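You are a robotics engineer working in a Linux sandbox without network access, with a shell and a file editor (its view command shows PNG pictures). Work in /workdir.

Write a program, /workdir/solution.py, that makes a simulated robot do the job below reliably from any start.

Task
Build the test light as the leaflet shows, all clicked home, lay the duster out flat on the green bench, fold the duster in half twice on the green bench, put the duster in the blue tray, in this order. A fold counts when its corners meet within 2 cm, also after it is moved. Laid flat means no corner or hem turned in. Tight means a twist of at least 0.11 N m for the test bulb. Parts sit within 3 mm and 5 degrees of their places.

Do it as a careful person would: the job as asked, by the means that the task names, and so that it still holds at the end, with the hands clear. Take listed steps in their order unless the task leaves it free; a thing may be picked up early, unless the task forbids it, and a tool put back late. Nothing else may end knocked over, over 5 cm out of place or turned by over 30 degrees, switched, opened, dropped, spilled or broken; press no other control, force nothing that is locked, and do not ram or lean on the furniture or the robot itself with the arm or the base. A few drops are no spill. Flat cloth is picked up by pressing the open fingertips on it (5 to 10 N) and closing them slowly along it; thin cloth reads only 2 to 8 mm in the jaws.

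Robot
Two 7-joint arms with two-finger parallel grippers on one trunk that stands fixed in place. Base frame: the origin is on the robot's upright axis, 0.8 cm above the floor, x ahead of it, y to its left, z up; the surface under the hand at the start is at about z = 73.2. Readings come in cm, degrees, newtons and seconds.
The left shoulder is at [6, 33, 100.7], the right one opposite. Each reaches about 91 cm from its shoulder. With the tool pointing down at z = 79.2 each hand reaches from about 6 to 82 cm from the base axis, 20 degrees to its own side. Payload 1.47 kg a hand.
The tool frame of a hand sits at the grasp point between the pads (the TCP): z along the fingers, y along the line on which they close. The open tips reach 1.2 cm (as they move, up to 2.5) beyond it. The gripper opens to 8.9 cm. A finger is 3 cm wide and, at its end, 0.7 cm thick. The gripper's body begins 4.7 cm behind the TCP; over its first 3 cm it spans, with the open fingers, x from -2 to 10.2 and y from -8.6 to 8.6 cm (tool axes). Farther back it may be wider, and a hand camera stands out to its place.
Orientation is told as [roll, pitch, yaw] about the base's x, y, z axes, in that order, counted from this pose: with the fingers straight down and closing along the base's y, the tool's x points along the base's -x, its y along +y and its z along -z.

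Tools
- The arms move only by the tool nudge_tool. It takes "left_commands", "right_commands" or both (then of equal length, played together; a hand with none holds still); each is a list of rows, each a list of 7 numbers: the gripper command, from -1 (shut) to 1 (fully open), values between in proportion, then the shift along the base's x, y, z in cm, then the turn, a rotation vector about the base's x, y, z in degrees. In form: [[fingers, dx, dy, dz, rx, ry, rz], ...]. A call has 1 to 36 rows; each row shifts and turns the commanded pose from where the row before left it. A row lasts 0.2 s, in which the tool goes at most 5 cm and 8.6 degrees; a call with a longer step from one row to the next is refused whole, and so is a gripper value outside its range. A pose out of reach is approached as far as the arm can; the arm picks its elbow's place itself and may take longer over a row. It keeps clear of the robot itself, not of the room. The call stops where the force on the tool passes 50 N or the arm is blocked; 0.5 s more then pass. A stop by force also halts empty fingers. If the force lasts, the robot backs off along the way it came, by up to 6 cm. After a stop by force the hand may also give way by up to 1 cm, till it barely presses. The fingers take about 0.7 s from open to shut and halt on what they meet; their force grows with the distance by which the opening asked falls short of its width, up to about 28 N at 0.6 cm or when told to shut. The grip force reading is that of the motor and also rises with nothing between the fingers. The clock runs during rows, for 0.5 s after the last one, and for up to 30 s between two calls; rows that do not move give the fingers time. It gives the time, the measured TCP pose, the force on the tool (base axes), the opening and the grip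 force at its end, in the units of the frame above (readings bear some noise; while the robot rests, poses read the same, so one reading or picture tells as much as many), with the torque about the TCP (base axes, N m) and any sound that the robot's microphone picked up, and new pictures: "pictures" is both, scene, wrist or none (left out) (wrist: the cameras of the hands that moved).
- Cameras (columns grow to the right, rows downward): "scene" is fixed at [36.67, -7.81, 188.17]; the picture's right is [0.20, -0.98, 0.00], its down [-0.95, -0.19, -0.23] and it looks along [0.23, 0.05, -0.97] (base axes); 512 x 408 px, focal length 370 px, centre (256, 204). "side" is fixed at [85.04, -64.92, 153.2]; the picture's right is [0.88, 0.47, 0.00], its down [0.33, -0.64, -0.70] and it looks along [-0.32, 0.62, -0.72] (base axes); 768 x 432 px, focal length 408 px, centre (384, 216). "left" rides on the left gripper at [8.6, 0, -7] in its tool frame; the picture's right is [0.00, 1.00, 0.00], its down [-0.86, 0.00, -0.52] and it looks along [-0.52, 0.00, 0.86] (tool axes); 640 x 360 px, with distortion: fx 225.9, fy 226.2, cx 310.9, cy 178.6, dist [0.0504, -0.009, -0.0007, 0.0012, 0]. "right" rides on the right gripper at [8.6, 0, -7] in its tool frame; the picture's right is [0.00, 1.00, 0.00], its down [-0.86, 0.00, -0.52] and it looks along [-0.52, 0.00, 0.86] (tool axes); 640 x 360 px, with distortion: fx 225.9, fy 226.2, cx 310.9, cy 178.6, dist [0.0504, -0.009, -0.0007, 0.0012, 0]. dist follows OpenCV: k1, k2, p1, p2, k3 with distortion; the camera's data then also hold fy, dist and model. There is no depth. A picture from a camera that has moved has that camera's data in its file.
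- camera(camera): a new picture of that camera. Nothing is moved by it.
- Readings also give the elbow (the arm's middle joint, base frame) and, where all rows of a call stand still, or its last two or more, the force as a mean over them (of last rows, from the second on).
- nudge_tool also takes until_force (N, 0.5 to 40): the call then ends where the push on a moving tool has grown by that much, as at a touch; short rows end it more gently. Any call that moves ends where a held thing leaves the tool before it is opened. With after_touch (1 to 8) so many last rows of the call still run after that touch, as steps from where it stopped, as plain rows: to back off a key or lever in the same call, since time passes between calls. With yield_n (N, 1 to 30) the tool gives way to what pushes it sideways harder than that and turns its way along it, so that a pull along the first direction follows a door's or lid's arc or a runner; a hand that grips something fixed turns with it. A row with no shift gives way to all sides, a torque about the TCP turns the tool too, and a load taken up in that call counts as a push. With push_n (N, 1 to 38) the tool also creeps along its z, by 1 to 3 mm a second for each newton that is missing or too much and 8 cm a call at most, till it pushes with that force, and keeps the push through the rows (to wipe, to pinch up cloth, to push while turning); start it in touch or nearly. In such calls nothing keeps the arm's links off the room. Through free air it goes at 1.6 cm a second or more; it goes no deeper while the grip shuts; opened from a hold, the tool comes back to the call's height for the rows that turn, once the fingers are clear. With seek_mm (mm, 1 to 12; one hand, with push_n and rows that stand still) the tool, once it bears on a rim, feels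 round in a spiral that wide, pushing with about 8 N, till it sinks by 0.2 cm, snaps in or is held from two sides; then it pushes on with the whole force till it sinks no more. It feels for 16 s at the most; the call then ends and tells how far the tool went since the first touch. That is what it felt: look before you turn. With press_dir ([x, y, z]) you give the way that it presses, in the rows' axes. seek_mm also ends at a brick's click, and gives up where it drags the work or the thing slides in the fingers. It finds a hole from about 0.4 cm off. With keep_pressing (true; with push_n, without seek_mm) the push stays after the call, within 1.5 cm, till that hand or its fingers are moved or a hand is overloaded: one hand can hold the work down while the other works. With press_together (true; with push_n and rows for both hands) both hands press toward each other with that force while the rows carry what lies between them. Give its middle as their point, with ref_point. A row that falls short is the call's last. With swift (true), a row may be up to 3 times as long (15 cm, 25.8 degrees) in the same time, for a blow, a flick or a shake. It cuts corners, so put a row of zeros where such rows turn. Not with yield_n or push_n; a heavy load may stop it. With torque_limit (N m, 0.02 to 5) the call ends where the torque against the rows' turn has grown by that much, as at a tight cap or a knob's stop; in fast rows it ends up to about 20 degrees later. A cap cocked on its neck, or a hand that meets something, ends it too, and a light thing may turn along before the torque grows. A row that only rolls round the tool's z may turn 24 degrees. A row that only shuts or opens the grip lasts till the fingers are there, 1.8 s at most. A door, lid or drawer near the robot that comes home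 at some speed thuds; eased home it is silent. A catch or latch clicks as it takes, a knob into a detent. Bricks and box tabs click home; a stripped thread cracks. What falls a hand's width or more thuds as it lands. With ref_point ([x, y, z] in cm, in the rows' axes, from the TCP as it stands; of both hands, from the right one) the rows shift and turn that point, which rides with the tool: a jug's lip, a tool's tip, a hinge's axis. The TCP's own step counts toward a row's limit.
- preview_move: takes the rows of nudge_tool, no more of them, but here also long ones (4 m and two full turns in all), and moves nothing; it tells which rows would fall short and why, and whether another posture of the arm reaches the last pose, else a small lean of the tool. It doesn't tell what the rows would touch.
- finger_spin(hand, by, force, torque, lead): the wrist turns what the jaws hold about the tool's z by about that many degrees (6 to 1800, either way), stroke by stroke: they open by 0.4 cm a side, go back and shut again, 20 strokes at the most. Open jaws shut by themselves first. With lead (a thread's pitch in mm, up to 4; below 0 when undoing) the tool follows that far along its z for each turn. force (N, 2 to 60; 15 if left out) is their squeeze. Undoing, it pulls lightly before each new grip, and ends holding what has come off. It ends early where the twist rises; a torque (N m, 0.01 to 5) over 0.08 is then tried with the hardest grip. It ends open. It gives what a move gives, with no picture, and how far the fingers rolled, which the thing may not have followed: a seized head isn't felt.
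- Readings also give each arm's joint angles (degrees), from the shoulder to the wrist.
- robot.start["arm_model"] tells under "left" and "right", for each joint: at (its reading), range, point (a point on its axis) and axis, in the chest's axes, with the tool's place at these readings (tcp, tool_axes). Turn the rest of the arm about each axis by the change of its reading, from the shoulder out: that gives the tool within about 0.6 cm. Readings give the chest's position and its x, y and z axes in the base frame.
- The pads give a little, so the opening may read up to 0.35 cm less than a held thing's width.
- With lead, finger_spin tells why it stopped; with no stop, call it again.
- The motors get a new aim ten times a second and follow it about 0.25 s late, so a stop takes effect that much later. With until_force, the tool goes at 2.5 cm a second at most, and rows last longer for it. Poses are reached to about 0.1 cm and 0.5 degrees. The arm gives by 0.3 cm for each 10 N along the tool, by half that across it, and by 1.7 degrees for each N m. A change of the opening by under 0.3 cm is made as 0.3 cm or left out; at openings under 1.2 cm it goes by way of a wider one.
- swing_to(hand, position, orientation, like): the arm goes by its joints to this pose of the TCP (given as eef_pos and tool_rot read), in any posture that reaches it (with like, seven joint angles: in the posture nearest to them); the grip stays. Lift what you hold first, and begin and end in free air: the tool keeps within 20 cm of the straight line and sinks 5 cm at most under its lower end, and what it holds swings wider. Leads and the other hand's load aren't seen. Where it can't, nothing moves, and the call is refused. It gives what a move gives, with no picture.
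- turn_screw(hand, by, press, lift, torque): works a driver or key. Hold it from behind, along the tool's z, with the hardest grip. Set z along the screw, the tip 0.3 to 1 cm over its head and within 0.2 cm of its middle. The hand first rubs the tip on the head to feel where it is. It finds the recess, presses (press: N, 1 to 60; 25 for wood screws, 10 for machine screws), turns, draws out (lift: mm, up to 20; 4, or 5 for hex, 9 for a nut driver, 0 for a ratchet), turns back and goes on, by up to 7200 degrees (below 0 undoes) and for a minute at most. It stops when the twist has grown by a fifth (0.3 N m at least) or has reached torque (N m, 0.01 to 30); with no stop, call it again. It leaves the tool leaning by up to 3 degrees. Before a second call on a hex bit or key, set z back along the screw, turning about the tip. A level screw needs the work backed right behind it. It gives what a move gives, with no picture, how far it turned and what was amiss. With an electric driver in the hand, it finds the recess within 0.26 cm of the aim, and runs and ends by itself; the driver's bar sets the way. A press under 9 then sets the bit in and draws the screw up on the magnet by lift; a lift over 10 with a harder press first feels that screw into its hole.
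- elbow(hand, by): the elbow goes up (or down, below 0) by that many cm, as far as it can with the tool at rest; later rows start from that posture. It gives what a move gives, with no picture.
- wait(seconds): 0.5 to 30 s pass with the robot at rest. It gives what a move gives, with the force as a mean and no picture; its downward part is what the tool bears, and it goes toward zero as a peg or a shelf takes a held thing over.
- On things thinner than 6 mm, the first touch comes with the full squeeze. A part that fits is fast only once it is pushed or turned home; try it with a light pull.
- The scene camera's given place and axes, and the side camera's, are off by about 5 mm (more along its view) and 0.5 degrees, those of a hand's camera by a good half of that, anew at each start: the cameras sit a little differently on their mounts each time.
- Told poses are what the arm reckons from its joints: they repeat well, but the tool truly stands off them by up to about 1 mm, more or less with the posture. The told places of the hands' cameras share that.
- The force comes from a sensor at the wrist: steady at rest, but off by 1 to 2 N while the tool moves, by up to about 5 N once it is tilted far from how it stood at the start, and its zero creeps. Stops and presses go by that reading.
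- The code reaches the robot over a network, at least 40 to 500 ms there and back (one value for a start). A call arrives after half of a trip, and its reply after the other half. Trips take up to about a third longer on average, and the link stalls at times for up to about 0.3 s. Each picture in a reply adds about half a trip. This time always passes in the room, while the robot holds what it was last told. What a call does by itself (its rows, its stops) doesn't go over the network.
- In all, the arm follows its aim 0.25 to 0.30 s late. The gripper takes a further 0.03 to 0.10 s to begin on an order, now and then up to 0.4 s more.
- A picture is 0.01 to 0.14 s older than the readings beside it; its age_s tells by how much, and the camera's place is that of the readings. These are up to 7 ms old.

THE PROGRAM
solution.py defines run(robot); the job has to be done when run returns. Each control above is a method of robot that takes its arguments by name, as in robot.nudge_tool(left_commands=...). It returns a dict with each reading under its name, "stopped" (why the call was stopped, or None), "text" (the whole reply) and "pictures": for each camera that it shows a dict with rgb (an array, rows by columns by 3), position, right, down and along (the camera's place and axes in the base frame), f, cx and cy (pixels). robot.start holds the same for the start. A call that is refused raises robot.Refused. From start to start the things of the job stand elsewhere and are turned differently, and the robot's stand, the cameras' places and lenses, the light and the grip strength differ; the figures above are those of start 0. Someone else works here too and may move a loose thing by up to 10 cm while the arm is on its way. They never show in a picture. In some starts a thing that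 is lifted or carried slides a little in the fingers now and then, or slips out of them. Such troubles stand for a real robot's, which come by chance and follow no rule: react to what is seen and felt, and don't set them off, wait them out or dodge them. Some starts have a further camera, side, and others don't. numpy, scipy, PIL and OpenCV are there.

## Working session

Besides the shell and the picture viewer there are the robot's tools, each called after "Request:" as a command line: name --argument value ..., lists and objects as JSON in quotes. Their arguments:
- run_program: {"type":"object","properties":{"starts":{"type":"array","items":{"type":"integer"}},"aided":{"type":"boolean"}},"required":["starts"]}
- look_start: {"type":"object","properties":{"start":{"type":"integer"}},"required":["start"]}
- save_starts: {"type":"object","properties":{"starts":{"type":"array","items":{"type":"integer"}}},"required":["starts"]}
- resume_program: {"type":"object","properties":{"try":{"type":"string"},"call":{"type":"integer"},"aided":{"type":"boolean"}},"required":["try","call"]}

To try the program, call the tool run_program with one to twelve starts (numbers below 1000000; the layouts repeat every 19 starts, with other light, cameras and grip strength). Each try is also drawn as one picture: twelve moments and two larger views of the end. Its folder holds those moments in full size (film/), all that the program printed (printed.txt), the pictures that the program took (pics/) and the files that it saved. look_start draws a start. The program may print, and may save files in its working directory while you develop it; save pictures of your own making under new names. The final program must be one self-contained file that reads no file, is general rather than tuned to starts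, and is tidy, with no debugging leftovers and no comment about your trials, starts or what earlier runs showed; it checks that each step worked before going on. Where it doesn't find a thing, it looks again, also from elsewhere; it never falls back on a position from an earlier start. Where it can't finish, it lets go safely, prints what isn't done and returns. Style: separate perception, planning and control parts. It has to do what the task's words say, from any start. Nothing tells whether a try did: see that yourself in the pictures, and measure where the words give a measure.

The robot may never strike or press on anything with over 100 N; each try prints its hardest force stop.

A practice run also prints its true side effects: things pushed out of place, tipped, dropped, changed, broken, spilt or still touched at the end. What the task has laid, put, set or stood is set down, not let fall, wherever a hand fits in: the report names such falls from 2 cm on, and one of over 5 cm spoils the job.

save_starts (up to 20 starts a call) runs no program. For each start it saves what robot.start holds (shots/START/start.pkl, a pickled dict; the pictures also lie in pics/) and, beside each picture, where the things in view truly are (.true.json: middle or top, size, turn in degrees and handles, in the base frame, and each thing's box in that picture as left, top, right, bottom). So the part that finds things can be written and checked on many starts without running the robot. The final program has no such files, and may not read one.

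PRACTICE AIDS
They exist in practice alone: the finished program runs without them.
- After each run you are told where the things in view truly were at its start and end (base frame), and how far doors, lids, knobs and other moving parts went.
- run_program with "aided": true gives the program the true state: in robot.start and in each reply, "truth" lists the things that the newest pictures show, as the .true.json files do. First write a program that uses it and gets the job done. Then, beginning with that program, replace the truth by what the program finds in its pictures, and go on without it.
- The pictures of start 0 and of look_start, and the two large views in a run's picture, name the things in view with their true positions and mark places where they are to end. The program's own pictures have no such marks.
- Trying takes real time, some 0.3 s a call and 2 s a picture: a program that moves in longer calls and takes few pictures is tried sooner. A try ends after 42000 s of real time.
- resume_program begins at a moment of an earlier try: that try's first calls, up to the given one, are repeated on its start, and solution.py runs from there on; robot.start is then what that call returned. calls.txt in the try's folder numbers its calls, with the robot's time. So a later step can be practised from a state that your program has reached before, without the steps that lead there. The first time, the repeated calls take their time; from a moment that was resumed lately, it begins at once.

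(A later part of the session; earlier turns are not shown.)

```bash
cd /workdir && python - <<'E'
import sys; sys.path.insert(0,'/workdir/dev'); from ed import *
sub('26','''                total += min(contrast / 0.021 - 2, 1 - 10 * view.sample(view.colours["green"], points).mean())
''','''                own, green = (view.sample(view.colours[name], points) for name in (self.part.colour, "green"))
                total += min(contrast / 0.024 - 2, 1 - 10 * np.mean(green > own) + 5 * np.mean(own + green == 0))
''')
block('75','        pose, views = self.scene.poses[part], []','            around = slab','''        pose, views = self.scene.poses[part], []
        on_board = support(part.middle(pose)) > 0
        for side in (None, 0, 180, 90, -90):
            middle = part.middle(pose)
            if not side:
                toward = bearing(pose[:3, 2]) if abs(pose[2, 2]) < 0.7 else self.hand.outward(middle) + 180
            direction = UP if side is None else at_height(heading(toward + side), 1)
''')
sub('75','''            if len(views) > 1 and margin > 0.025 and finder.quality(pose) > 0.7:
''','''            top_is_known = len(views) > 2 or not part.is_marked or finder.marks(pose) > 0.3
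            if len(views) > 1 and top_is_known and margin > 0.025 and finder.quality(pose) > 0.7:
''')
block('75','    def take(','        if hand.touch(pick','''    def take(self, part, transfer):
        """Grips the part and lifts it. A last look may call that off once, if the part seems to have moved."""
        hand, pick = self.hand, transfer.start @ transfer.grip
        hand.travel(self.scene.space(), raised(pick, 3.5), transfer.opening)
        hand.rest()
        finder = self.scene.finder(part, [hand.view()])
        pose = finder.refine(transfer.start, stride=0.2)
        has_moved = finder.quality(pose) < 0.35 or length((pose @ transfer.grip - pick)[:3, 3]) > 0.5
        if has_moved and not any(length(part.middle(transfer.start) - place) < 0.3 for place in self.doubted):
            self.doubted.append(part.middle(transfer.start))
            raise Mishap("it has moved")
''')
sub('75','''        self.hand = self.main
''','''        self.hand, self.doubted, self.heard = self.main, [], 0
''')
sub('75','''            self.check_grip(transfer)
            if self.set_down(''','''            self.check_grip(transfer)
            self.heard = len(self.sounds)
            if self.set_down(''')
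block('75','    def press_home(','    def screw_in(','''    def last_catch(self, since=0):
        """How a catch was last heard to go."""
        return ([None] + [sound for sound in self.sounds[since:] if sound in ("snap", "pop")])[-1]

    def press_home(self, part):
        """Sets the fingertips on the part's top and pushes until it has clicked."""
        hand, opening = self.hand, 1.4 * (part is HOLDER)
        press = plan_press(self.scene.space([part], board=False), hand, apply(part.seat, UP * part.size[2]), opening)
        hand.travel(self.scene.space(), raised(press, 2), opening)
        hand.rest()
        if not -0.45 < hand.touch(press, 0.6, 0.3) < 0.55:
            raise Mishap("it doesn't stand in its seat")
        hand.bear(41, until=lambda: self.last_catch(self.heard) == "snap")
        hand.bear(3)
        hand.move(raised(hand.pose, 2.5), step=1.5)
        if self.last_catch(self.heard) != "snap":
            raise Mishap("it didn't click home")

''')
sub('75','''        self.scene.fitted.append(part)
''','''        self.scene.fitted.append(part)
        self.heard = len(self.sounds)
''')
block('75','        twists = []',None,'''        twists = [0]
        while len(twists) < 13 and sum(twists[-2:]) < 3.2 * TIGHT_TWIST:
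            self.hand.nudge(twist=-UP * 2.5)
            twists.append(self.hand.twist)
        self.release_bulb()
        return np.mean(twists[-2:]) > 1.3 * TIGHT_TWIST

    def latch_holder(self, rotation):
        """Turning the bulb may spring the holder's catch. This shuts it, with the fingertips on the skirt ring."""
        over_ring = apply(RING.seat, UP * (RING.size[2] + 1.8))
        for angle in (0, 40, -40):
            if self.last_catch() == "pop":
                self.grip_bulb(over_ring, turn(UP * angle) @ rotation, 41, until=lambda: self.last_catch() == "snap")
                self.release_bulb()
        return self.last_catch() == "snap"


''')
sub('60','re.findall("snap|click|pop|thud|crack", heard)','re.findall("snap|pop", heard.replace("click", "snap"))')
sub('75','''        return ([None] + [sound for sound in self.sounds[since:] if sound in ("snap", "pop")])[-1]''','''        return ([None] + self.sounds[since:])[-1]''')
sub('60','it keeps the newest readings and the sounds heard.','it keeps the newest readings and the sounds of catches.')
sub('60','raised(self.pose, 3 - self.pose[2, 3])','raised(self.pose, -self.pose[2, 3])')
sub('50','''        point = apply(self.pose, UP * self.part.grip_height)
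''','''        height = self.part.grip_height if tilt_of(self.pose) < 130 else self.part.size[2] - self.part.grip_height
        point = apply(self.pose, UP * height)
''')
sub('50','''        for direction, height in ((UP, 0.15 + lift), (upward, floor)):''','''        for direction, gap in ((UP, 0.15 + lift), (upward, floor)):''')
sub('50','.min() + height - lowest, 0)','.min() + gap - lowest, 0)')
sub('50','''        if gaps == sorted(gaps):''','''        if gaps == sorted(gaps) and gaps[0] < 3 and top[0] + 2 * way[0] > min(top[0], scene.low[0] + 7):''')
sub('50','''                 - np.minimum(footprints.query(behind)[0].min(0), 7) / 2)
''','''                 - np.minimum(footprints.query(behind)[0].min(0), 7) / 2 + np.maximum(self.scene.low[0] + 14 - places[:, 0], 0) / 3)
''')
block('45','    def route(','        for detour in','''    def route(self, hand, goal, opening, load, direct):
        """The stops of the lowest clear way to the goal: straight up to the first, swings to the others, and down."""
        ups = self.ways_up(hand, hand.aim, hand.read("joint angles"), hand.opening, load)
        downs = self.ways_up(hand, goal, hand.arm.solve(hand.frame @ goal[None])[0][0], opening, load)
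        for stops in sorted(itertools.product(ups, downs), key=lambda stops: sum(pose[2, 3] for pose, _ in stops)):
            if direct and self.can_swing(hand, *stops, load):
                return stops
''')
block('60','''        """Goes to the goal by a way''','    def rest(','''        """Goes to the goal by a way that is clear of the obstacles, and arrives with that opening."""
        try:
            self.follow(space, space.route(self, goal, opening or self.opening, load, direct=True), load)
        except Refusal:
            self.follow(space, space.route(self, goal, opening or self.opening, load, direct=False), load)
        if not np.allclose(self.aim, goal) or opening not in (None, self.asked):
            self.move(goal, opening=opening, step=2.5)

    def follow(self, space, stops, load):
        """Goes up to the first stop and swings on to the others, or goes there straight if the swing is refused."""
        if not np.allclose(stops[0][0], self.aim):
            self.move(stops[0][0], step=3)
        for pose, posture in stops[1:]:
            try:
                self.swing(pose, posture)
            except Refusal:
                straight = self.arm.follow(self.read("joint angles"), self.frame @ np.array(self.way(self.aim, pose, 2)))
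                if not space.passable(self, straight, self.opening, 1.2, load):
                    raise
                self.move(pose)
                if length((self.pose - pose)[:3, 3]) > 1:
                    raise

''')
s=open('dev/fake.py').read()
s=s.replace("def route(self,hand,goal,opening,load=None):\n    try: return _r(self,hand,goal,opening,load)","def route(self,hand,goal,opening,load,direct):\n    try: return _r(self,hand,goal,opening,load,direct)")
s=s.replace("80 if p is BULB else 90 if p in KIT[4:] else 0)","80 if p is BULB else rng.choice(p.tilts))")
open('dev/fake.py','w').write(s)
E
./build.sh dev/trace.py dev/a1.py; cat > /tmp/a.py <<'E'
import sys; sys.path.insert(0,'dev'); from fake import *
C=from_state(16,'runs/070_start16/bridge.state'); S=C.scene; h=C.left; C.park(h); p=PROBE
S.poses[p]=p.resting(np.array([2.99,15.88]),-14,90)
tr=TransferPlanner(S,h,p,S.poses[p]).step(h); pick,place=tr.start@tr.grip,tr.goal@tr.grip
h.travel(S.space(),raised(pick,3.5),tr.opening); h.move(pick); h.fingers(tr.width); h.move(raised(pick,3.5))
h.travel(S.space([p]),raised(place,1.5),load=apply(inverse(tr.grip),p.skin[::4])); h.move(place); h.fingers(tr.width+.9); h.move(raised(place,3.5)); S.poses[p]=tr.goal
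print(h.read('joint angles'),h.arm.low,h.arm.high,h.pose[:3,3])
C.look(h,slab(3,3,-1,1)+[3,16,1],14)
E
python /tmp/a.py 2>&1 | grep -v "^  " | cut -c1-300; sed -n 484,495p runs/070_start16/calls.txt | cut -c1-200
```

```text
[  7.17  20.    -0.   120.04  -0.01  39.96   4.75] [-175. -116. -175.   -3. -175.  -95. -175.] [175. 118. 175. 181. 175. 178. 175.] [ 8.42 14.66  6.18]
484 812.6 s nudge_tool
485 813.9 s nudge_tool
486 815.0 s wait
487 815.1 s camera
488 818.2 s nudge_tool
489 819.9 s nudge_tool
490 821.2 s nudge_tool
491 825.0 s nudge_tool
492 826.2 s nudge_tool
493 828.4 s swing_to
494 830.1 s nudge_tool
495 831.2 s wait
```

```bash
cd /workdir && python - <<'E'
import sys; sys.path.insert(0,'/workdir/dev'); from ed import *
sub('45','''        ups = self.ways_up(hand, hand.aim, hand.read("joint angles"), hand.opening, load)
        downs = self.ways_up(hand, goal, hand.arm.solve(hand.frame @ goal[None])[0][0], opening, load)
''','''        usual, final = hand.arm.solve(hand.frame @ np.array([hand.aim, goal]))[0]
        ups = (self.ways_up(hand, hand.aim, hand.read("joint angles"), hand.opening, load)
               or self.ways_up(hand, hand.aim, usual, hand.opening, load))
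        downs = self.ways_up(hand, goal, final, opening, load)
''')
E
cat dev/ch.py dev/e6.py
```

```text
_TOP=[0]
def corners(F): return apply(inverse(F),TRUTH['duster']['own_corners'])
def save_top(im,tag):
    cv2.putText(im,tag,(3,345),0,0.45,(255,255,255),1); cv2.imwrite('top%02d.png'%_TOP[0],im); _TOP[0]+=1
def top_image(v,c,half=22):
    k=176/half; P=at_height(grid(np.array(c)-half,np.array(c)+half-1/k,1/k),.2)
    im=v.sample(v.rgb,P)[::-1,::-1,::-1].copy(); return im,k
def survey(l,c,tag,H=40,half=22):
    if l.asked<8: l.move(raised(l.aim,1),opening=8.88)
    cand=[];cost=[]
    for da in range(-140,141,20):
        for ln in (18,10,0):
            a=l.outward(c)+da; R=attitude(a,heading(a)*ln); cand.append(pose_of(np.r_[c+heading(a)*H*np.tan(np.radians(18-ln)),H]-R@[8.56,0,-7],R)); cost.append(abs(da)/60+(18-ln)/5)
    cand=np.array(cand); q,ok=l.arm.solve(l.frame@cand); ok&=apply(inverse(l.frame),l.arm.chain(q)[1][:,3])[:,1]<55
    l.swing(cand[np.argmin(np.where(ok,cost,99))]); v=l.view(); keep(v,'top')
    im,k=top_image(v,c,half); C=corners(l.frame)
    for i,p in enumerate(C):
        o=(int((c[1]+half-p[1])*k),int((c[0]+half-p[0])*k)); cv2.circle(im,o,2,(0,0,255),1); cv2.putText(im,'%d'%i,(o[0]+5,o[1]),0,0.35,(255,0,0),1)
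    save_top(im,'%s %s open %.2f'%(start_id(),tag,TRUTH['duster']['lies_open'])); log(tag,'t%.0f'%l.link.reading['clock'],TRUTH['duster']['lies_open'],C.round(1).tolist()); survey.v=v; return C
def snap(h,tag):
    v=h.view(); save_top(cv2.resize(v.rgb[::-1,::-1,::-1][80:230,254:404],(352,352),interpolation=cv2.INTER_CUBIC),tag+' w%.2f'%h.opening); log(tag,h.opening,corners(h.frame).round(1).tolist())
def scene(L,F,c,tag):
    p=L.call('camera',camera='scene')['pictures']['scene']; v=View(p,inverse(F)@View.told_pose(p))
    save_top(cv2.resize(cv2.getRectSubPix(v.rgb[...,::-1].copy(),(200,200),tuple(v.project(c))),(352,352),interpolation=cv2.INTER_CUBIC),tag)
def both(hands,*stations,step=4.5,opening=None,**o):
    ways=[[h.aim] for h in hands]
    for st in stations:
        n=max(len(h.way(w[-1],p,step)) for h,w,p in zip(hands,ways,st))
        for h,w,p in zip(hands,ways,st): w+=h.way(w[-1],p,step,n)
    rows={}
    for h,w in zip(hands,ways): h.commanded=h.frame@w[-1]; rows[h.side+'_commands']=[h.row(a,b,opening) for a,b in zip(w,w[1:])]
    for i in range(0,len(ways[0])-1,36):
        x=hands[0].link.call('nudge_tool',**{k:v[i:i+36] for k,v in rows.items()},**o)
        if x['stopped']: raise Mishap(x['stopped'])
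    if 'reach' in x['text']: log(extra(x)[:200])
    return x
def facing(h,p,closing):
    a=bearing(closing)+90
    return a if abs(wrap(a-h.outward(p)))<=90 else a+180
def pinch(h,p,R,w,push=6,n=5):
    h.move(tipp([*p,5],R,w),tipp([*p,.5],R,w),opening=w)
    h.fingers(w,w,*np.linspace(w,1.2,n),0,0,push_n=push); log('pinch',h.side,h.opening,h.pose[:3,3]-[*p,0])
def lift(h,dz): h.move(raised(h.aim,dz))
def easy(h,p,az,w=0,lean=(0,0)):
    out=heading(h.outward(p)); cand=np.array([tipp(p,attitude(az,np.array(lean)+out*a),w) for a in sorted(range(-40,61,5),key=abs)])
    ok=h.arm.solve(h.frame@cand)[1]
    if not ok.any(): raise Mishap('no pose %s'%p)
    return cand[np.argmax(ok)]
def slide(h,p,d,push=5,w=1.5,step=1.2,az=None,z=.6):
    p=np.array(p[:2],float); d=np.array(d,float)
    if az is None: az=facing(h,p,[d[1],-d[0]])
    P=easy(h,[*p,z],az,w); t=time.time()
    h.move(raised(P,6),P,opening=w); n=int(np.ceil(length(d)/step))
    x=h.play([h.row(np.eye(4),np.eye(4))]*3+[h.row(np.eye(4),pose_of([*d/n,0]))]*n,push_n=push)
    log('slide',h.pose[:3,3]-P[:3,3],h.read('wrist_force'),'%.0f'%(time.time()-t),x['stopped']); h.move(raised(h.pose,7))
CELL=.25
def cloth_mask(v,c,half=27):
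    P=grid(np.array(c)-half,np.array(c)+half,CELL); hsv=cv2.cvtColor(v.sample(v.rgb,at_height(P,.3)),cv2.COLOR_RGB2HSV)
    m=(hsv[...,0]>17)&(hsv[...,0]<33)&(hsv[...,1]>140); m=ndimage.binary_opening(m); lab,n=ndimage.label(m)
    return P,ndimage.binary_fill_holes(lab==np.argmax(np.bincount(lab.ravel())[1:])+1)
def ready(l,r):
    r.swing(easy(r,[*(r.shoulder[:2]+heading(-10)*38),24],-10)); l.move(pose_of([-8,22,24],l.pose[:3,:3])); l.swing(easy(l,[-8,22,22],l.outward([-8,22])))
def sorted_corners(F):
    C=corners(F)[:,:2]; c=C.mean(0)
    return [C[np.argmax((C-c)@s)] for s in((-1,1),(-1,-1),(1,1),(1,-1))]  # NL NR FL FR
def peek(h,p,az,lean,dist,tag,crop=130):
    """oblique close look at p; the camera stands on side az of it"""
    R=attitude(az,-heading(az)*lean); d=R@unit([-.35,0,.94]); P=pose_of(np.array(p)-d*dist-R@[8.56,0,-7],R)
    if h.asked<8: h.move(raised(h.aim,.5),opening=8.88)
    h.swing(P); v=h.view(); keep(v,'peek')
    save_top(cv2.resize(cv2.getRectSubPix(v.rgb[...,::-1].copy(),(2*crop,2*crop),tuple(v.project(p)))[::-1,::-1],(352,352),interpolation=cv2.INTER_CUBIC),tag)

def pinch2(hs,ps,Rs,w,push=6,n=5):
    both(hs,[tipp([*p,5],R,w) for p,R in zip(ps,Rs)],[tipp([*p,.4+1.5*abs(R[2,0])],R,w) for p,R in zip(ps,Rs)],opening=w)
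    ws=[w,w,*np.linspace(w,1.2,n),0]
    x=hs[0].link.call('nudge_tool',**{h.side+'_commands':[h.row(np.eye(4),np.eye(4),v) for v in ws] for h in hs},push_n=push)
    for h in hs: h.commanded=None
    log('pinch',[(h.opening,h.read('wrist_force')[2]) for h in hs])
def fold1(L,l,r,F,depth=1.3,inset=3.2,over=0,sweep=3,low=.8,w=3.5,lean=0):
    NL,NR,FL,FR=sorted_corners(F); hs=(l,r)
    along=unit(FL+FR-NL-NR); across=unit(NL-NR+FL-FR); az=bearing(along)
    p=[NL+along*(depth-1.5)-across*inset,NR+along*(depth-1.5)+across*inset]
    q=[FL+along*over-across*inset,FR+along*over+across*inset]
    for h,a in zip(hs,p): h.swing(easy(h,[*a,16],az))
    pinch2(hs,p,[attitude(az,along*lean)]*2,w)
    st=[]
    for t in np.linspace(0,1,9)[1:]:
        s=(1-np.cos(np.pi*t))/2; z=low*s+9.5*np.sin(np.pi*t)
        st.append([easy(h,[*(a+(b-a)*s),z],az) for h,a,b in zip(hs,p,q)])
    both(hs,*st[:1],step=2.5); snap(l,'up'); both(hs,*st[1:],step=2.5)
    snap(l,'end')
    both(hs,st[-1],st[-1],opening=w); snap(l,'open')
    both(hs,[easy(h,[*(b+along*sweep),low],az,w) for h,b in zip(hs,q)],step=1); snap(l,'swept')
    both(hs,[easy(h,[*(b+along*sweep),8],az,w) for h,b in zip(hs,q)],[easy(h,[*(b-along*4),16],az,w) for h,b in zip(hs,q)])
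    r.swing(easy(r,[*(r.shoulder[:2]+heading(-10)*38),24],-10))
    return (NL+NR+3*FL+3*FR)/8
def zfold(L,hs,F,ps,along,azs,ends,depth=1.9,w=3.5,run=19,hang=24.5,see=True,low=.6):
    """ps pinch points; ends(): the bottom edge's places under each hand"""
    for h,a,b in zip(hs,ps,azs): h.swing(easy(h,[*a,16],b))
    pinch2(hs,ps,[easy(h,[*a,0],b)[:3,:3] for h,a,b in zip(hs,ps,azs)],w)
    at=lambda s,z:[easy(h,[*(a+along*s),z],b) for h,a,b in zip(hs,ps,azs)]
    c=np.mean(ps,0)+along*8
    both(hs,at(0,3),at(2,12),at(1,hang+1.5),step=3)
    if see: sideview(L,F,[*c,10],'hang')
    both(hs,at(7,hang-1.2),at(13,hang-5),at(run,hang-13),step=2)
    if see: sideview(L,F,[*c,10],'laid')
    both(hs,at(run-4,8),at(run-9,4.5),step=2)
    snap(hs[0],'back'); qs=[e+along*depth for e in ends()]
    both(hs,[easy(h,[*q,2.5],b) for h,q,b in zip(hs,qs,azs)],step=2); snap(hs[0],'over'); qs=[e+along*depth for e in ends()]
    both(hs,[easy(h,[*q,low],b) for h,q,b in zip(hs,qs,azs)],step=2)
    L.call('nudge_tool',**{h.side+'_commands':[h.row(np.eye(4),np.eye(4),v) for v in(1.3,2.5,4,5)] for h in hs})
    for h in hs: h.commanded=None
    snap(hs[0],'open')
    both(hs,[easy(h,[*q,8],b,w) for h,q,b in zip(hs,qs,azs)],[easy(h,[*q,16],b,w) for h,q,b in zip(hs,qs,azs)])
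def sideview(L,F,c,tag):
    p=L.call('camera',camera='side')['pictures']['side']; v=View(p,inverse(F)@View.told_pose(p))
    save_top(cv2.resize(cv2.getRectSubPix(v.rgb[...,::-1].copy(),(180,180),tuple(v.project(c))),(352,352),interpolation=cv2.INTER_CUBIC),tag); log(tag,corners(F).round(1).tolist())
def park(r): r.swing(easy(r,[*(r.shoulder[:2]+heading(-10)*38),24],-10))
def midfold(L,hs,F,ps,along,azs,w=4.5,hang=12,run=15,lean=30,push=6,see=True):
    for h,a,b in zip(hs,ps,azs): h.swing(easy(h,[*a,14],b))
    for k in range(4):
        pinch2(hs,[p+along*(0,.4,-.4,0)[k] for p in ps],[easy(h,[*a,0],b)[:3,:3] for h,a,b in zip(hs,ps,azs)],w,push=push,n=7)
        if all(.1<h.opening<.62 for h in hs): break
        snap(hs[0],'bad')
        for h in hs: h.fingers(1.3,2.2,3.3,w,push_n=3); h.move(raised(h.pose,3))
    at=lambda s,z,k=0:[easy(h,[*(a+along*s),z],b,lean=-along*lean*k) for h,a,b in zip(hs,ps,azs)]
    c=np.mean(ps,0); s0=-6
    both(hs,at(0,2),step=2); snap(hs[0],'up')
    both(hs,at(0,hang-2),at(0,hang+1.5),at(s0,hang+1.5),step=2.5)
    if see: sideview(L,F,[*c,8],'hang')
    both(hs,at(s0+4,hang-.8),at(s0+8,hang-3.5,.3),at(s0+run-3,4,.7),at(s0+run,1,1),step=1.5)
    snap(hs[0],'laid')
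    L.call('nudge_tool',**{h.side+'_commands':[h.row(np.eye(4),pose_of([*along*.5,.3]),v) for v in(1.3,2.2,3,3,3,3)] for h in hs})
    for h in hs: h.commanded=None
    snap(hs[0],'open'); both(hs,at(s0+run+4,10))
def grab(h,p,az,inward,w=3.2,gap=.3,push=6,thick=.6):
    """trapped-edge pinch at edge point p"""
    for k,ww in enumerate((w,w+.55,w-.5,w+1.1)):
        a=p+inward*(ww/2-gap); R=easy(h,[*a,0],az)[:3,:3]
        pinch2((h,),[a],[R],ww,push=push)
        if .1<h.opening<thick: return a
        snap(h,'bad'); h.fingers(1.3,2.2,ww,push_n=3); h.move(raised(h.pose,3))
    raise Mishap('no pinch')
def flip(L,h,F,p,along,az,target,w=3.2,lean=38,short=2.2,low=1.2,see=True):
    h.swing(easy(h,[*p,14],az)); a=grab(h,p,az,along,w); b=target()-along*short
    st=[]
    for t in np.linspace(0,1,9)[1:]:
        s=(1-np.cos(np.pi*t))/2; z=low*s+9.5*np.sin(np.pi*t)
        st.append(easy(h,[*(a+(b-a)*s),z],az,lean=-along*lean*np.clip(1.6*t-.5,0,1)))
    h.move(*st[:4],step=2.5)
    if see: sideview(L,F,[*(a+b)/2,5],'mid')
    h.move(*st[4:],step=2); snap(h,'end')
    h.play([h.row(np.eye(4),pose_of([*along*.7,.35]),v) for v in(1.3,1.6,1.6,1.6,1.6,1.6)]); h.commanded=None; snap(h,'open'); lift(h,10)
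def packet(l,F):
    c=corners(F).mean(0)[:2] if l.view() else 0; survey(l,c+[6,-6],'start',H=26,half=12); _TOP[0]-=1; P,m=cloth_mask(survey.v,c+[6,-6],12)
    B=cv2.boxPoints(cv2.minAreaRect(P[m].astype(np.float32))); c=B.mean(0); M=(B+np.roll(B,1,0))/2; e=M[np.argmin(M[:,1])]; v=unit(c-e); return c,np.array([v[1],-v[0]]),v
def carry(L,l,F,a,inward,w,push,hang):
    az=bearing(inward)-90
    l.swing(easy(l,[*a,14],az))
    for k in range(4):
        pinch2((l,),[a+inward*(0,.55,.25,.8)[k]],[attitude(az)],w,push=push,n=7)
        if .4<l.opening<.8: break
        snap(l,'bad'); l.fingers(*np.linspace(1.3,w,6),push_n=push); l.move(raised(l.pose,3)); snap(l,'undone')
    l.move(easy(l,[*a,2],az),step=2); snap(l,'up'); l.move(easy(l,[*a+inward*2,hang+5],az),step=2.5); snap(l,'hang')
    T=apply(inverse(F),TRUTH['blue tray']['top'])[:2]; d=-np.round(inward); az=bearing(d)+90; at=lambda s,z:easy(l,[*(T+d*s),z+.4],az)
    l.move(at(-6,hang+5),step=3); l.move(at(-6,hang+.7),at(-2,hang-1.2),at(2,hang*.4),at(3.5,.6),step=1.5); snap(l,'laid')
    l.fingers(1.3,2.5,3.5,4.5,w+1); snap(l,'open'); lift(l,10); survey(l,T,'tray',H=26,half=12)
def run(robot):
    L,l,r,F=rig(robot); c=np.array([-2,28.]); ready(l,r); tag='start'
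    for k in range(13):
        survey(l,c,tag); P,m=cloth_mask(survey.v,c)
        if k==12: break
        s=np.array([(1,1),(-1,-1),(1,-1),(-1,1)][k%4]); d=unit(s)
        disc=(length(grid([-2.5]*2,[2.5]*2,CELL))<=2.5).astype(np.float32); fill=cv2.filter2D(m.astype(np.float32),-1,disc/disc.sum())
        rim=m&~ndimage.binary_erosion(m); p=P[rim][np.argmax(P[rim]@d+(.5-fill[rim])*20)]
        near=P[m&(length(P-p)<3)].mean(0); q=p+unit(near-p)*1.2
        goal=c+s*[17,13.5]
        if length(goal-q)<1: continue
        slide(l,q,goal-q,push=4,step=2,z=.4); tag='%s'%s
```

```bash
cd /workdir && ls -d runs/039_* | tr '\n' ' '; cat > /tmp/a.py <<'E'
import sys; sys.path.insert(0,'dev'); from pv import *
ims=[]
for d in sorted(glob.glob('runs/039_*')):
    F=sorted(glob.glob(d+'/top*.png'))
    ims+=[cv2.resize(cv2.imread(F[min(i,len(F)-1)]),(176,176),interpolation=cv2.INTER_AREA) for i in (0,1,2,3,4,6,8,12)]
cv2.imwrite('view/a.png',mont(ims,8))
E
python /tmp/a.py; for d in runs/039_*; do echo $d $(grep -o " t[0-9]* [01]\.[0-9]*" $d/log.txt | awk '{printf "%s ",$2}'); done
```

```text
runs/039_start1 runs/039_start10 runs/039_start11 runs/039_start14 runs/039_start17 runs/039_start4 runs/039_start5 runs/039_start9 runs/039_start1 0.31 0.52 0.54 0.8 0.97
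runs/039_start10 0.3 0.52 0.96 0.96 0.95 0.97 0.97 0.98 0.98 0.97 0.98 0.98 0.98
runs/039_start11 0.36 0.5 0.55 0.73 0.88
runs/039_start14 0.32 0.57 0.8 0.94 0.97 0.94 0.98 0.97 0.98 0.95 0.98 0.98 0.98
runs/039_start17 0.29 0.46 0.68 0.92 0.97 0.96 0.97 0.97 0.98 0.98 0.98 0.98 0.98
runs/039_start4 0.27 0.44 0.47 0.74 0.95 0.94 0.97 0.98 0.97
runs/039_start5 0.33 0.52 0.88 0.87 0.96 0.92 0.98 0.89 0.97 0.93 0.98 0.9 0.98
runs/039_start9 0.26 0.55 0.93 0.96 0.96
```

View /workdir/view/a.png

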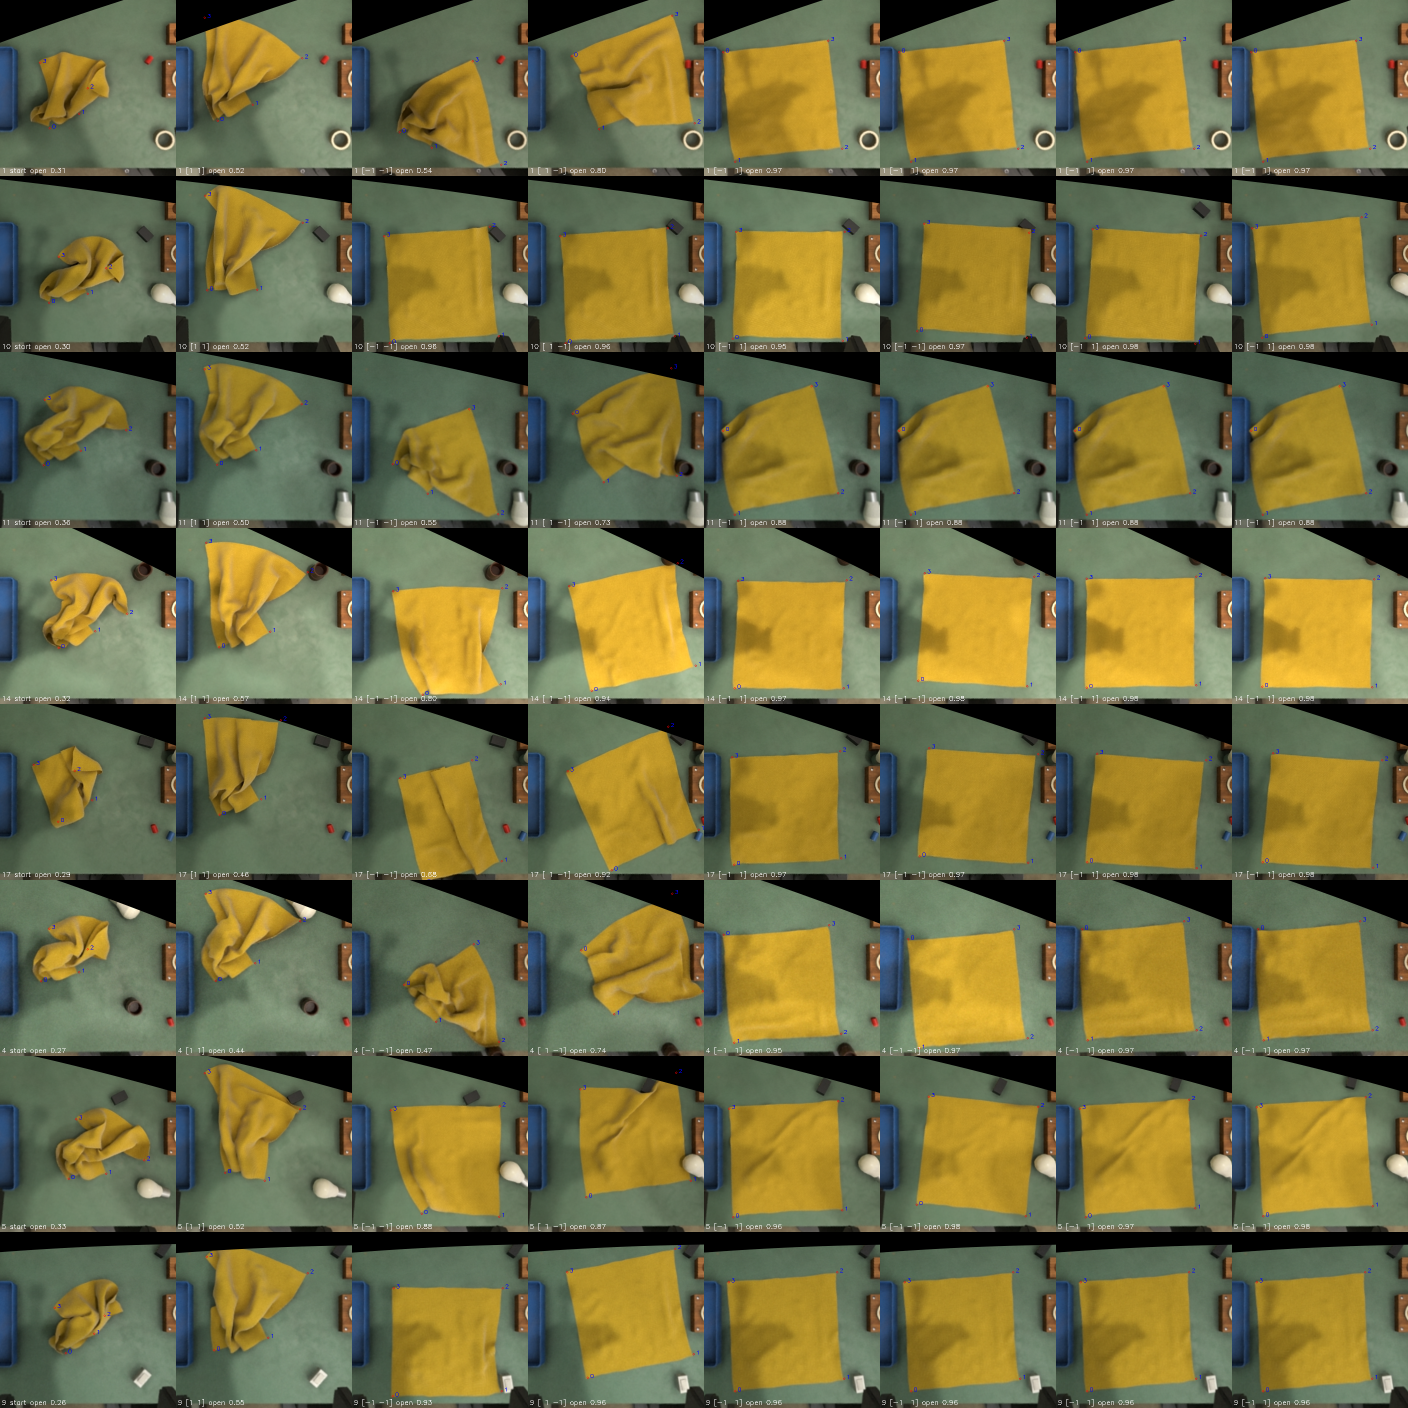

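```bash
cd /workdir && cat > src/30_cloth.py <<'E'
class Outline:
    """The outline of the duster or the tray, seen from above."""

    CELL = 0.125

    def __init__(self, places, patch, seen):
        contour = max(cv2.findContours(patch.astype(np.uint8), cv2.RETR_EXTERNAL, cv2.CHAIN_APPROX_NONE)[0], key=len)[:, 0]
        disc = (length(grid((-2.5, -2.5), (2.5, 2.5), self.CELL)) <= 2.5).astype(np.float32)
        edge = contour[:, 1], contour[:, 0]
        self.points, self.middle, self.area = places[edge], places[patch].mean(0), patch.sum() * self.CELL ** 2
        self.is_whole = bool(ndimage.binary_erosion(seen, iterations=4)[edge].all())
        sums = cv2.filter2D(at_height(places, 1) * patch[..., None], -1, disc / disc.sum())[edge]
        self.sharpness = 1 - 2 * sums[:, 2]
        self.inward = unit(sums[:, :2] / sums[:, 2:] - self.points)
        self.yaw = cv2.minAreaRect(self.points.astype(np.float32))[2]

    @classmethod
    def find(cls, views, colour, height, low, high):
        """The largest patch of that colour within the rectangle, or None."""
        places = grid(low, high, cls.CELL)
        points = at_height(places, height)
        own = sum(view.sample(view.colours[colour], points) for view in views)
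        seen = sum(view.sample(view.unhidden, points) for view in views)
        patches, count = ndimage.label(ndimage.binary_opening(own > 0.5 * seen))
        sizes = np.bincount(patches.ravel())[1:] * cls.CELL ** 2
        if not count or sizes.max() < 40:
            return None
        return cls(places, ndimage.binary_fill_holes(patches == np.argmax(sizes) + 1), seen > 0.5)

    def axes(self, direction=(1, 0)):
        """The direction of the sides that is nearest to the given one, and the one to the left of it."""
        yaw = self.yaw + 90 * np.round((bearing(direction) - self.yaw) / 90)
        return heading(np.array([yaw, yaw + 90]))

    def corners(self, direction=(1, 0)):
        """The corners as seen along that direction, indexed [behind or ahead, left or right]."""
        diagonals = np.array([[(-1, 1), (-1, -1)], [(1, 1), (1, -1)]]) @ self.axes(direction)
        return self.points[np.argmax(diagonals @ self.points.T, -1)]

    def spans(self, direction=(1, 0)):
        """Where the outline begins and ends along that direction, from its middle, in six lanes from left to right."""
        along, across = self.axes(direction) @ (self.points - self.middle).T
        lanes = np.linspace(across.max() - 2.2, across.min() + 2.2, 6)
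        return np.array([np.percentile(along[np.abs(across - lane) < 0.5], (25, 75)) for lane in lanes])

    def is_seen_in(self, view, colour, height):
        """Whether the view shows the outline where it was."""
        inside, outside = (at_height(self.points + self.inward * depth, height) for depth in (0.7, -0.9))
        wrong = view.sample(view.colours["green"], inside) + view.sample(view.colours[colour], outside)
        return wrong.sum() < 0.25 * view.sample(view.unhidden, inside).sum() + 1


E
./build.sh; cat > /tmp/a.py <<'E'
import sys; sys.path.insert(0,'dev'); from pv import *
ims=[]
for d in sorted(glob.glob('runs/039_*')):
  F=sorted(glob.glob(d+'/v/*top.pkl'))
  for i in (0,2,3,4,8):
    if i>=len(F): continue
    v=loadv(F[i]); t=time.time(); o=Outline.find([v],'yellow',.15,(-28,0),(26,68)); t=time.time()-t
    T=v.d['truth']; Fr=true_frame(T)@pose_of([.3,.2,0]); C=apply(inverse(Fr),T['duster']['own_corners'])[:,:2]; c=o.corners()
    if T['duster']['lies_open']>.9: print(d[-2:],i,T['duster']['lies_open'],int(o.is_whole),'a%.3f'%(o.area/27.4**2),'min %.1f %.1f'%(np.ptp(o.spans(),axis=1).min(),np.ptp(o.spans((0,1)),axis=1).min()),length(c[0]-c[1,::-1]).round(1),length(C[:2]-C[2:]).round(1),'sharp %.2f'%min(o.sharpness[length(o.points-p)<.6].max() for p in c.reshape(4,2)))
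    if i in(0,4): ims.append(cv2.resize(labels(v),None,fx=.4,fy=.4))
print(t); cv2.imwrite('view/a.png',mont(ims,4))
E
python /tmp/a.py
```

```text
t1 4 0.97 1 a0.962 min 26.5 26.4 [37.4 37.2] [38.3 38.2] sharp 0.36
10 2 0.96 0 a0.934 min 26.3 25.8 [37.2 37. ] [38.4 38.1] sharp 0.38
10 3 0.96 0 a0.937 min 26.4 25.9 [37.4 37. ] [38.5 38.1] sharp 0.39
10 4 0.95 1 a0.941 min 26.3 26.4 [37.5 37. ] [38.8 38.1] sharp 0.39
10 8 0.98 1 a0.958 min 26.5 26.4 [37.7 37.3] [38.7 38.4] sharp 0.37
14 3 0.94 0 a0.932 min 26.5 25.6 [37.5 36.6] [38.4 37.3] sharp 0.36
14 4 0.97 1 a0.955 min 26.5 26.5 [38.  36.9] [38.9 37.7] sharp 0.38
14 8 0.98 1 a0.972 min 26.8 26.8 [38.3 37.4] [39.  38.1] sharp 0.37
17 3 0.92 0 a0.915 min 6.8 24.1 [36.6 35.7] [38.6 35.9] sharp 0.25
17 4 0.97 1 a0.959 min 26.4 26.5 [37.9 36.6] [38.9 37.2] sharp 0.37
17 8 0.98 1 a0.974 min 26.6 26.7 [38.3 37.3] [39.2 37.9] sharp 0.37
t4 4 0.95 1 a0.953 min 26.3 26.5 [37.2 37.6] [38.4 37.8] sharp 0.39
t4 8 0.97 1 a0.961 min 26.7 25.5 [37.5 37.4] [38.2 38.2] sharp 0.39
t5 4 0.96 1 a0.977 min 26.6 26.8 [38.6 37.6] [39.1 38. ] sharp 0.37
t5 8 0.97 1 a0.981 min 26.7 26.8 [38.5 37.7] [39.1 38. ] sharp 0.38
t9 2 0.93 1 a0.949 min 26.2 25.5 [38. 37.] [38.6 37.3] sharp 0.37
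t9 3 0.96 1 a0.965 min 26.7 26.1 [38.4 37.4] [38.9 37.6] sharp 0.38
t9 4 0.96 1 a0.974 min 26.7 26.7 [38.6 37.5] [39.2 37.6] sharp 0.38
0.0837404727935791
```

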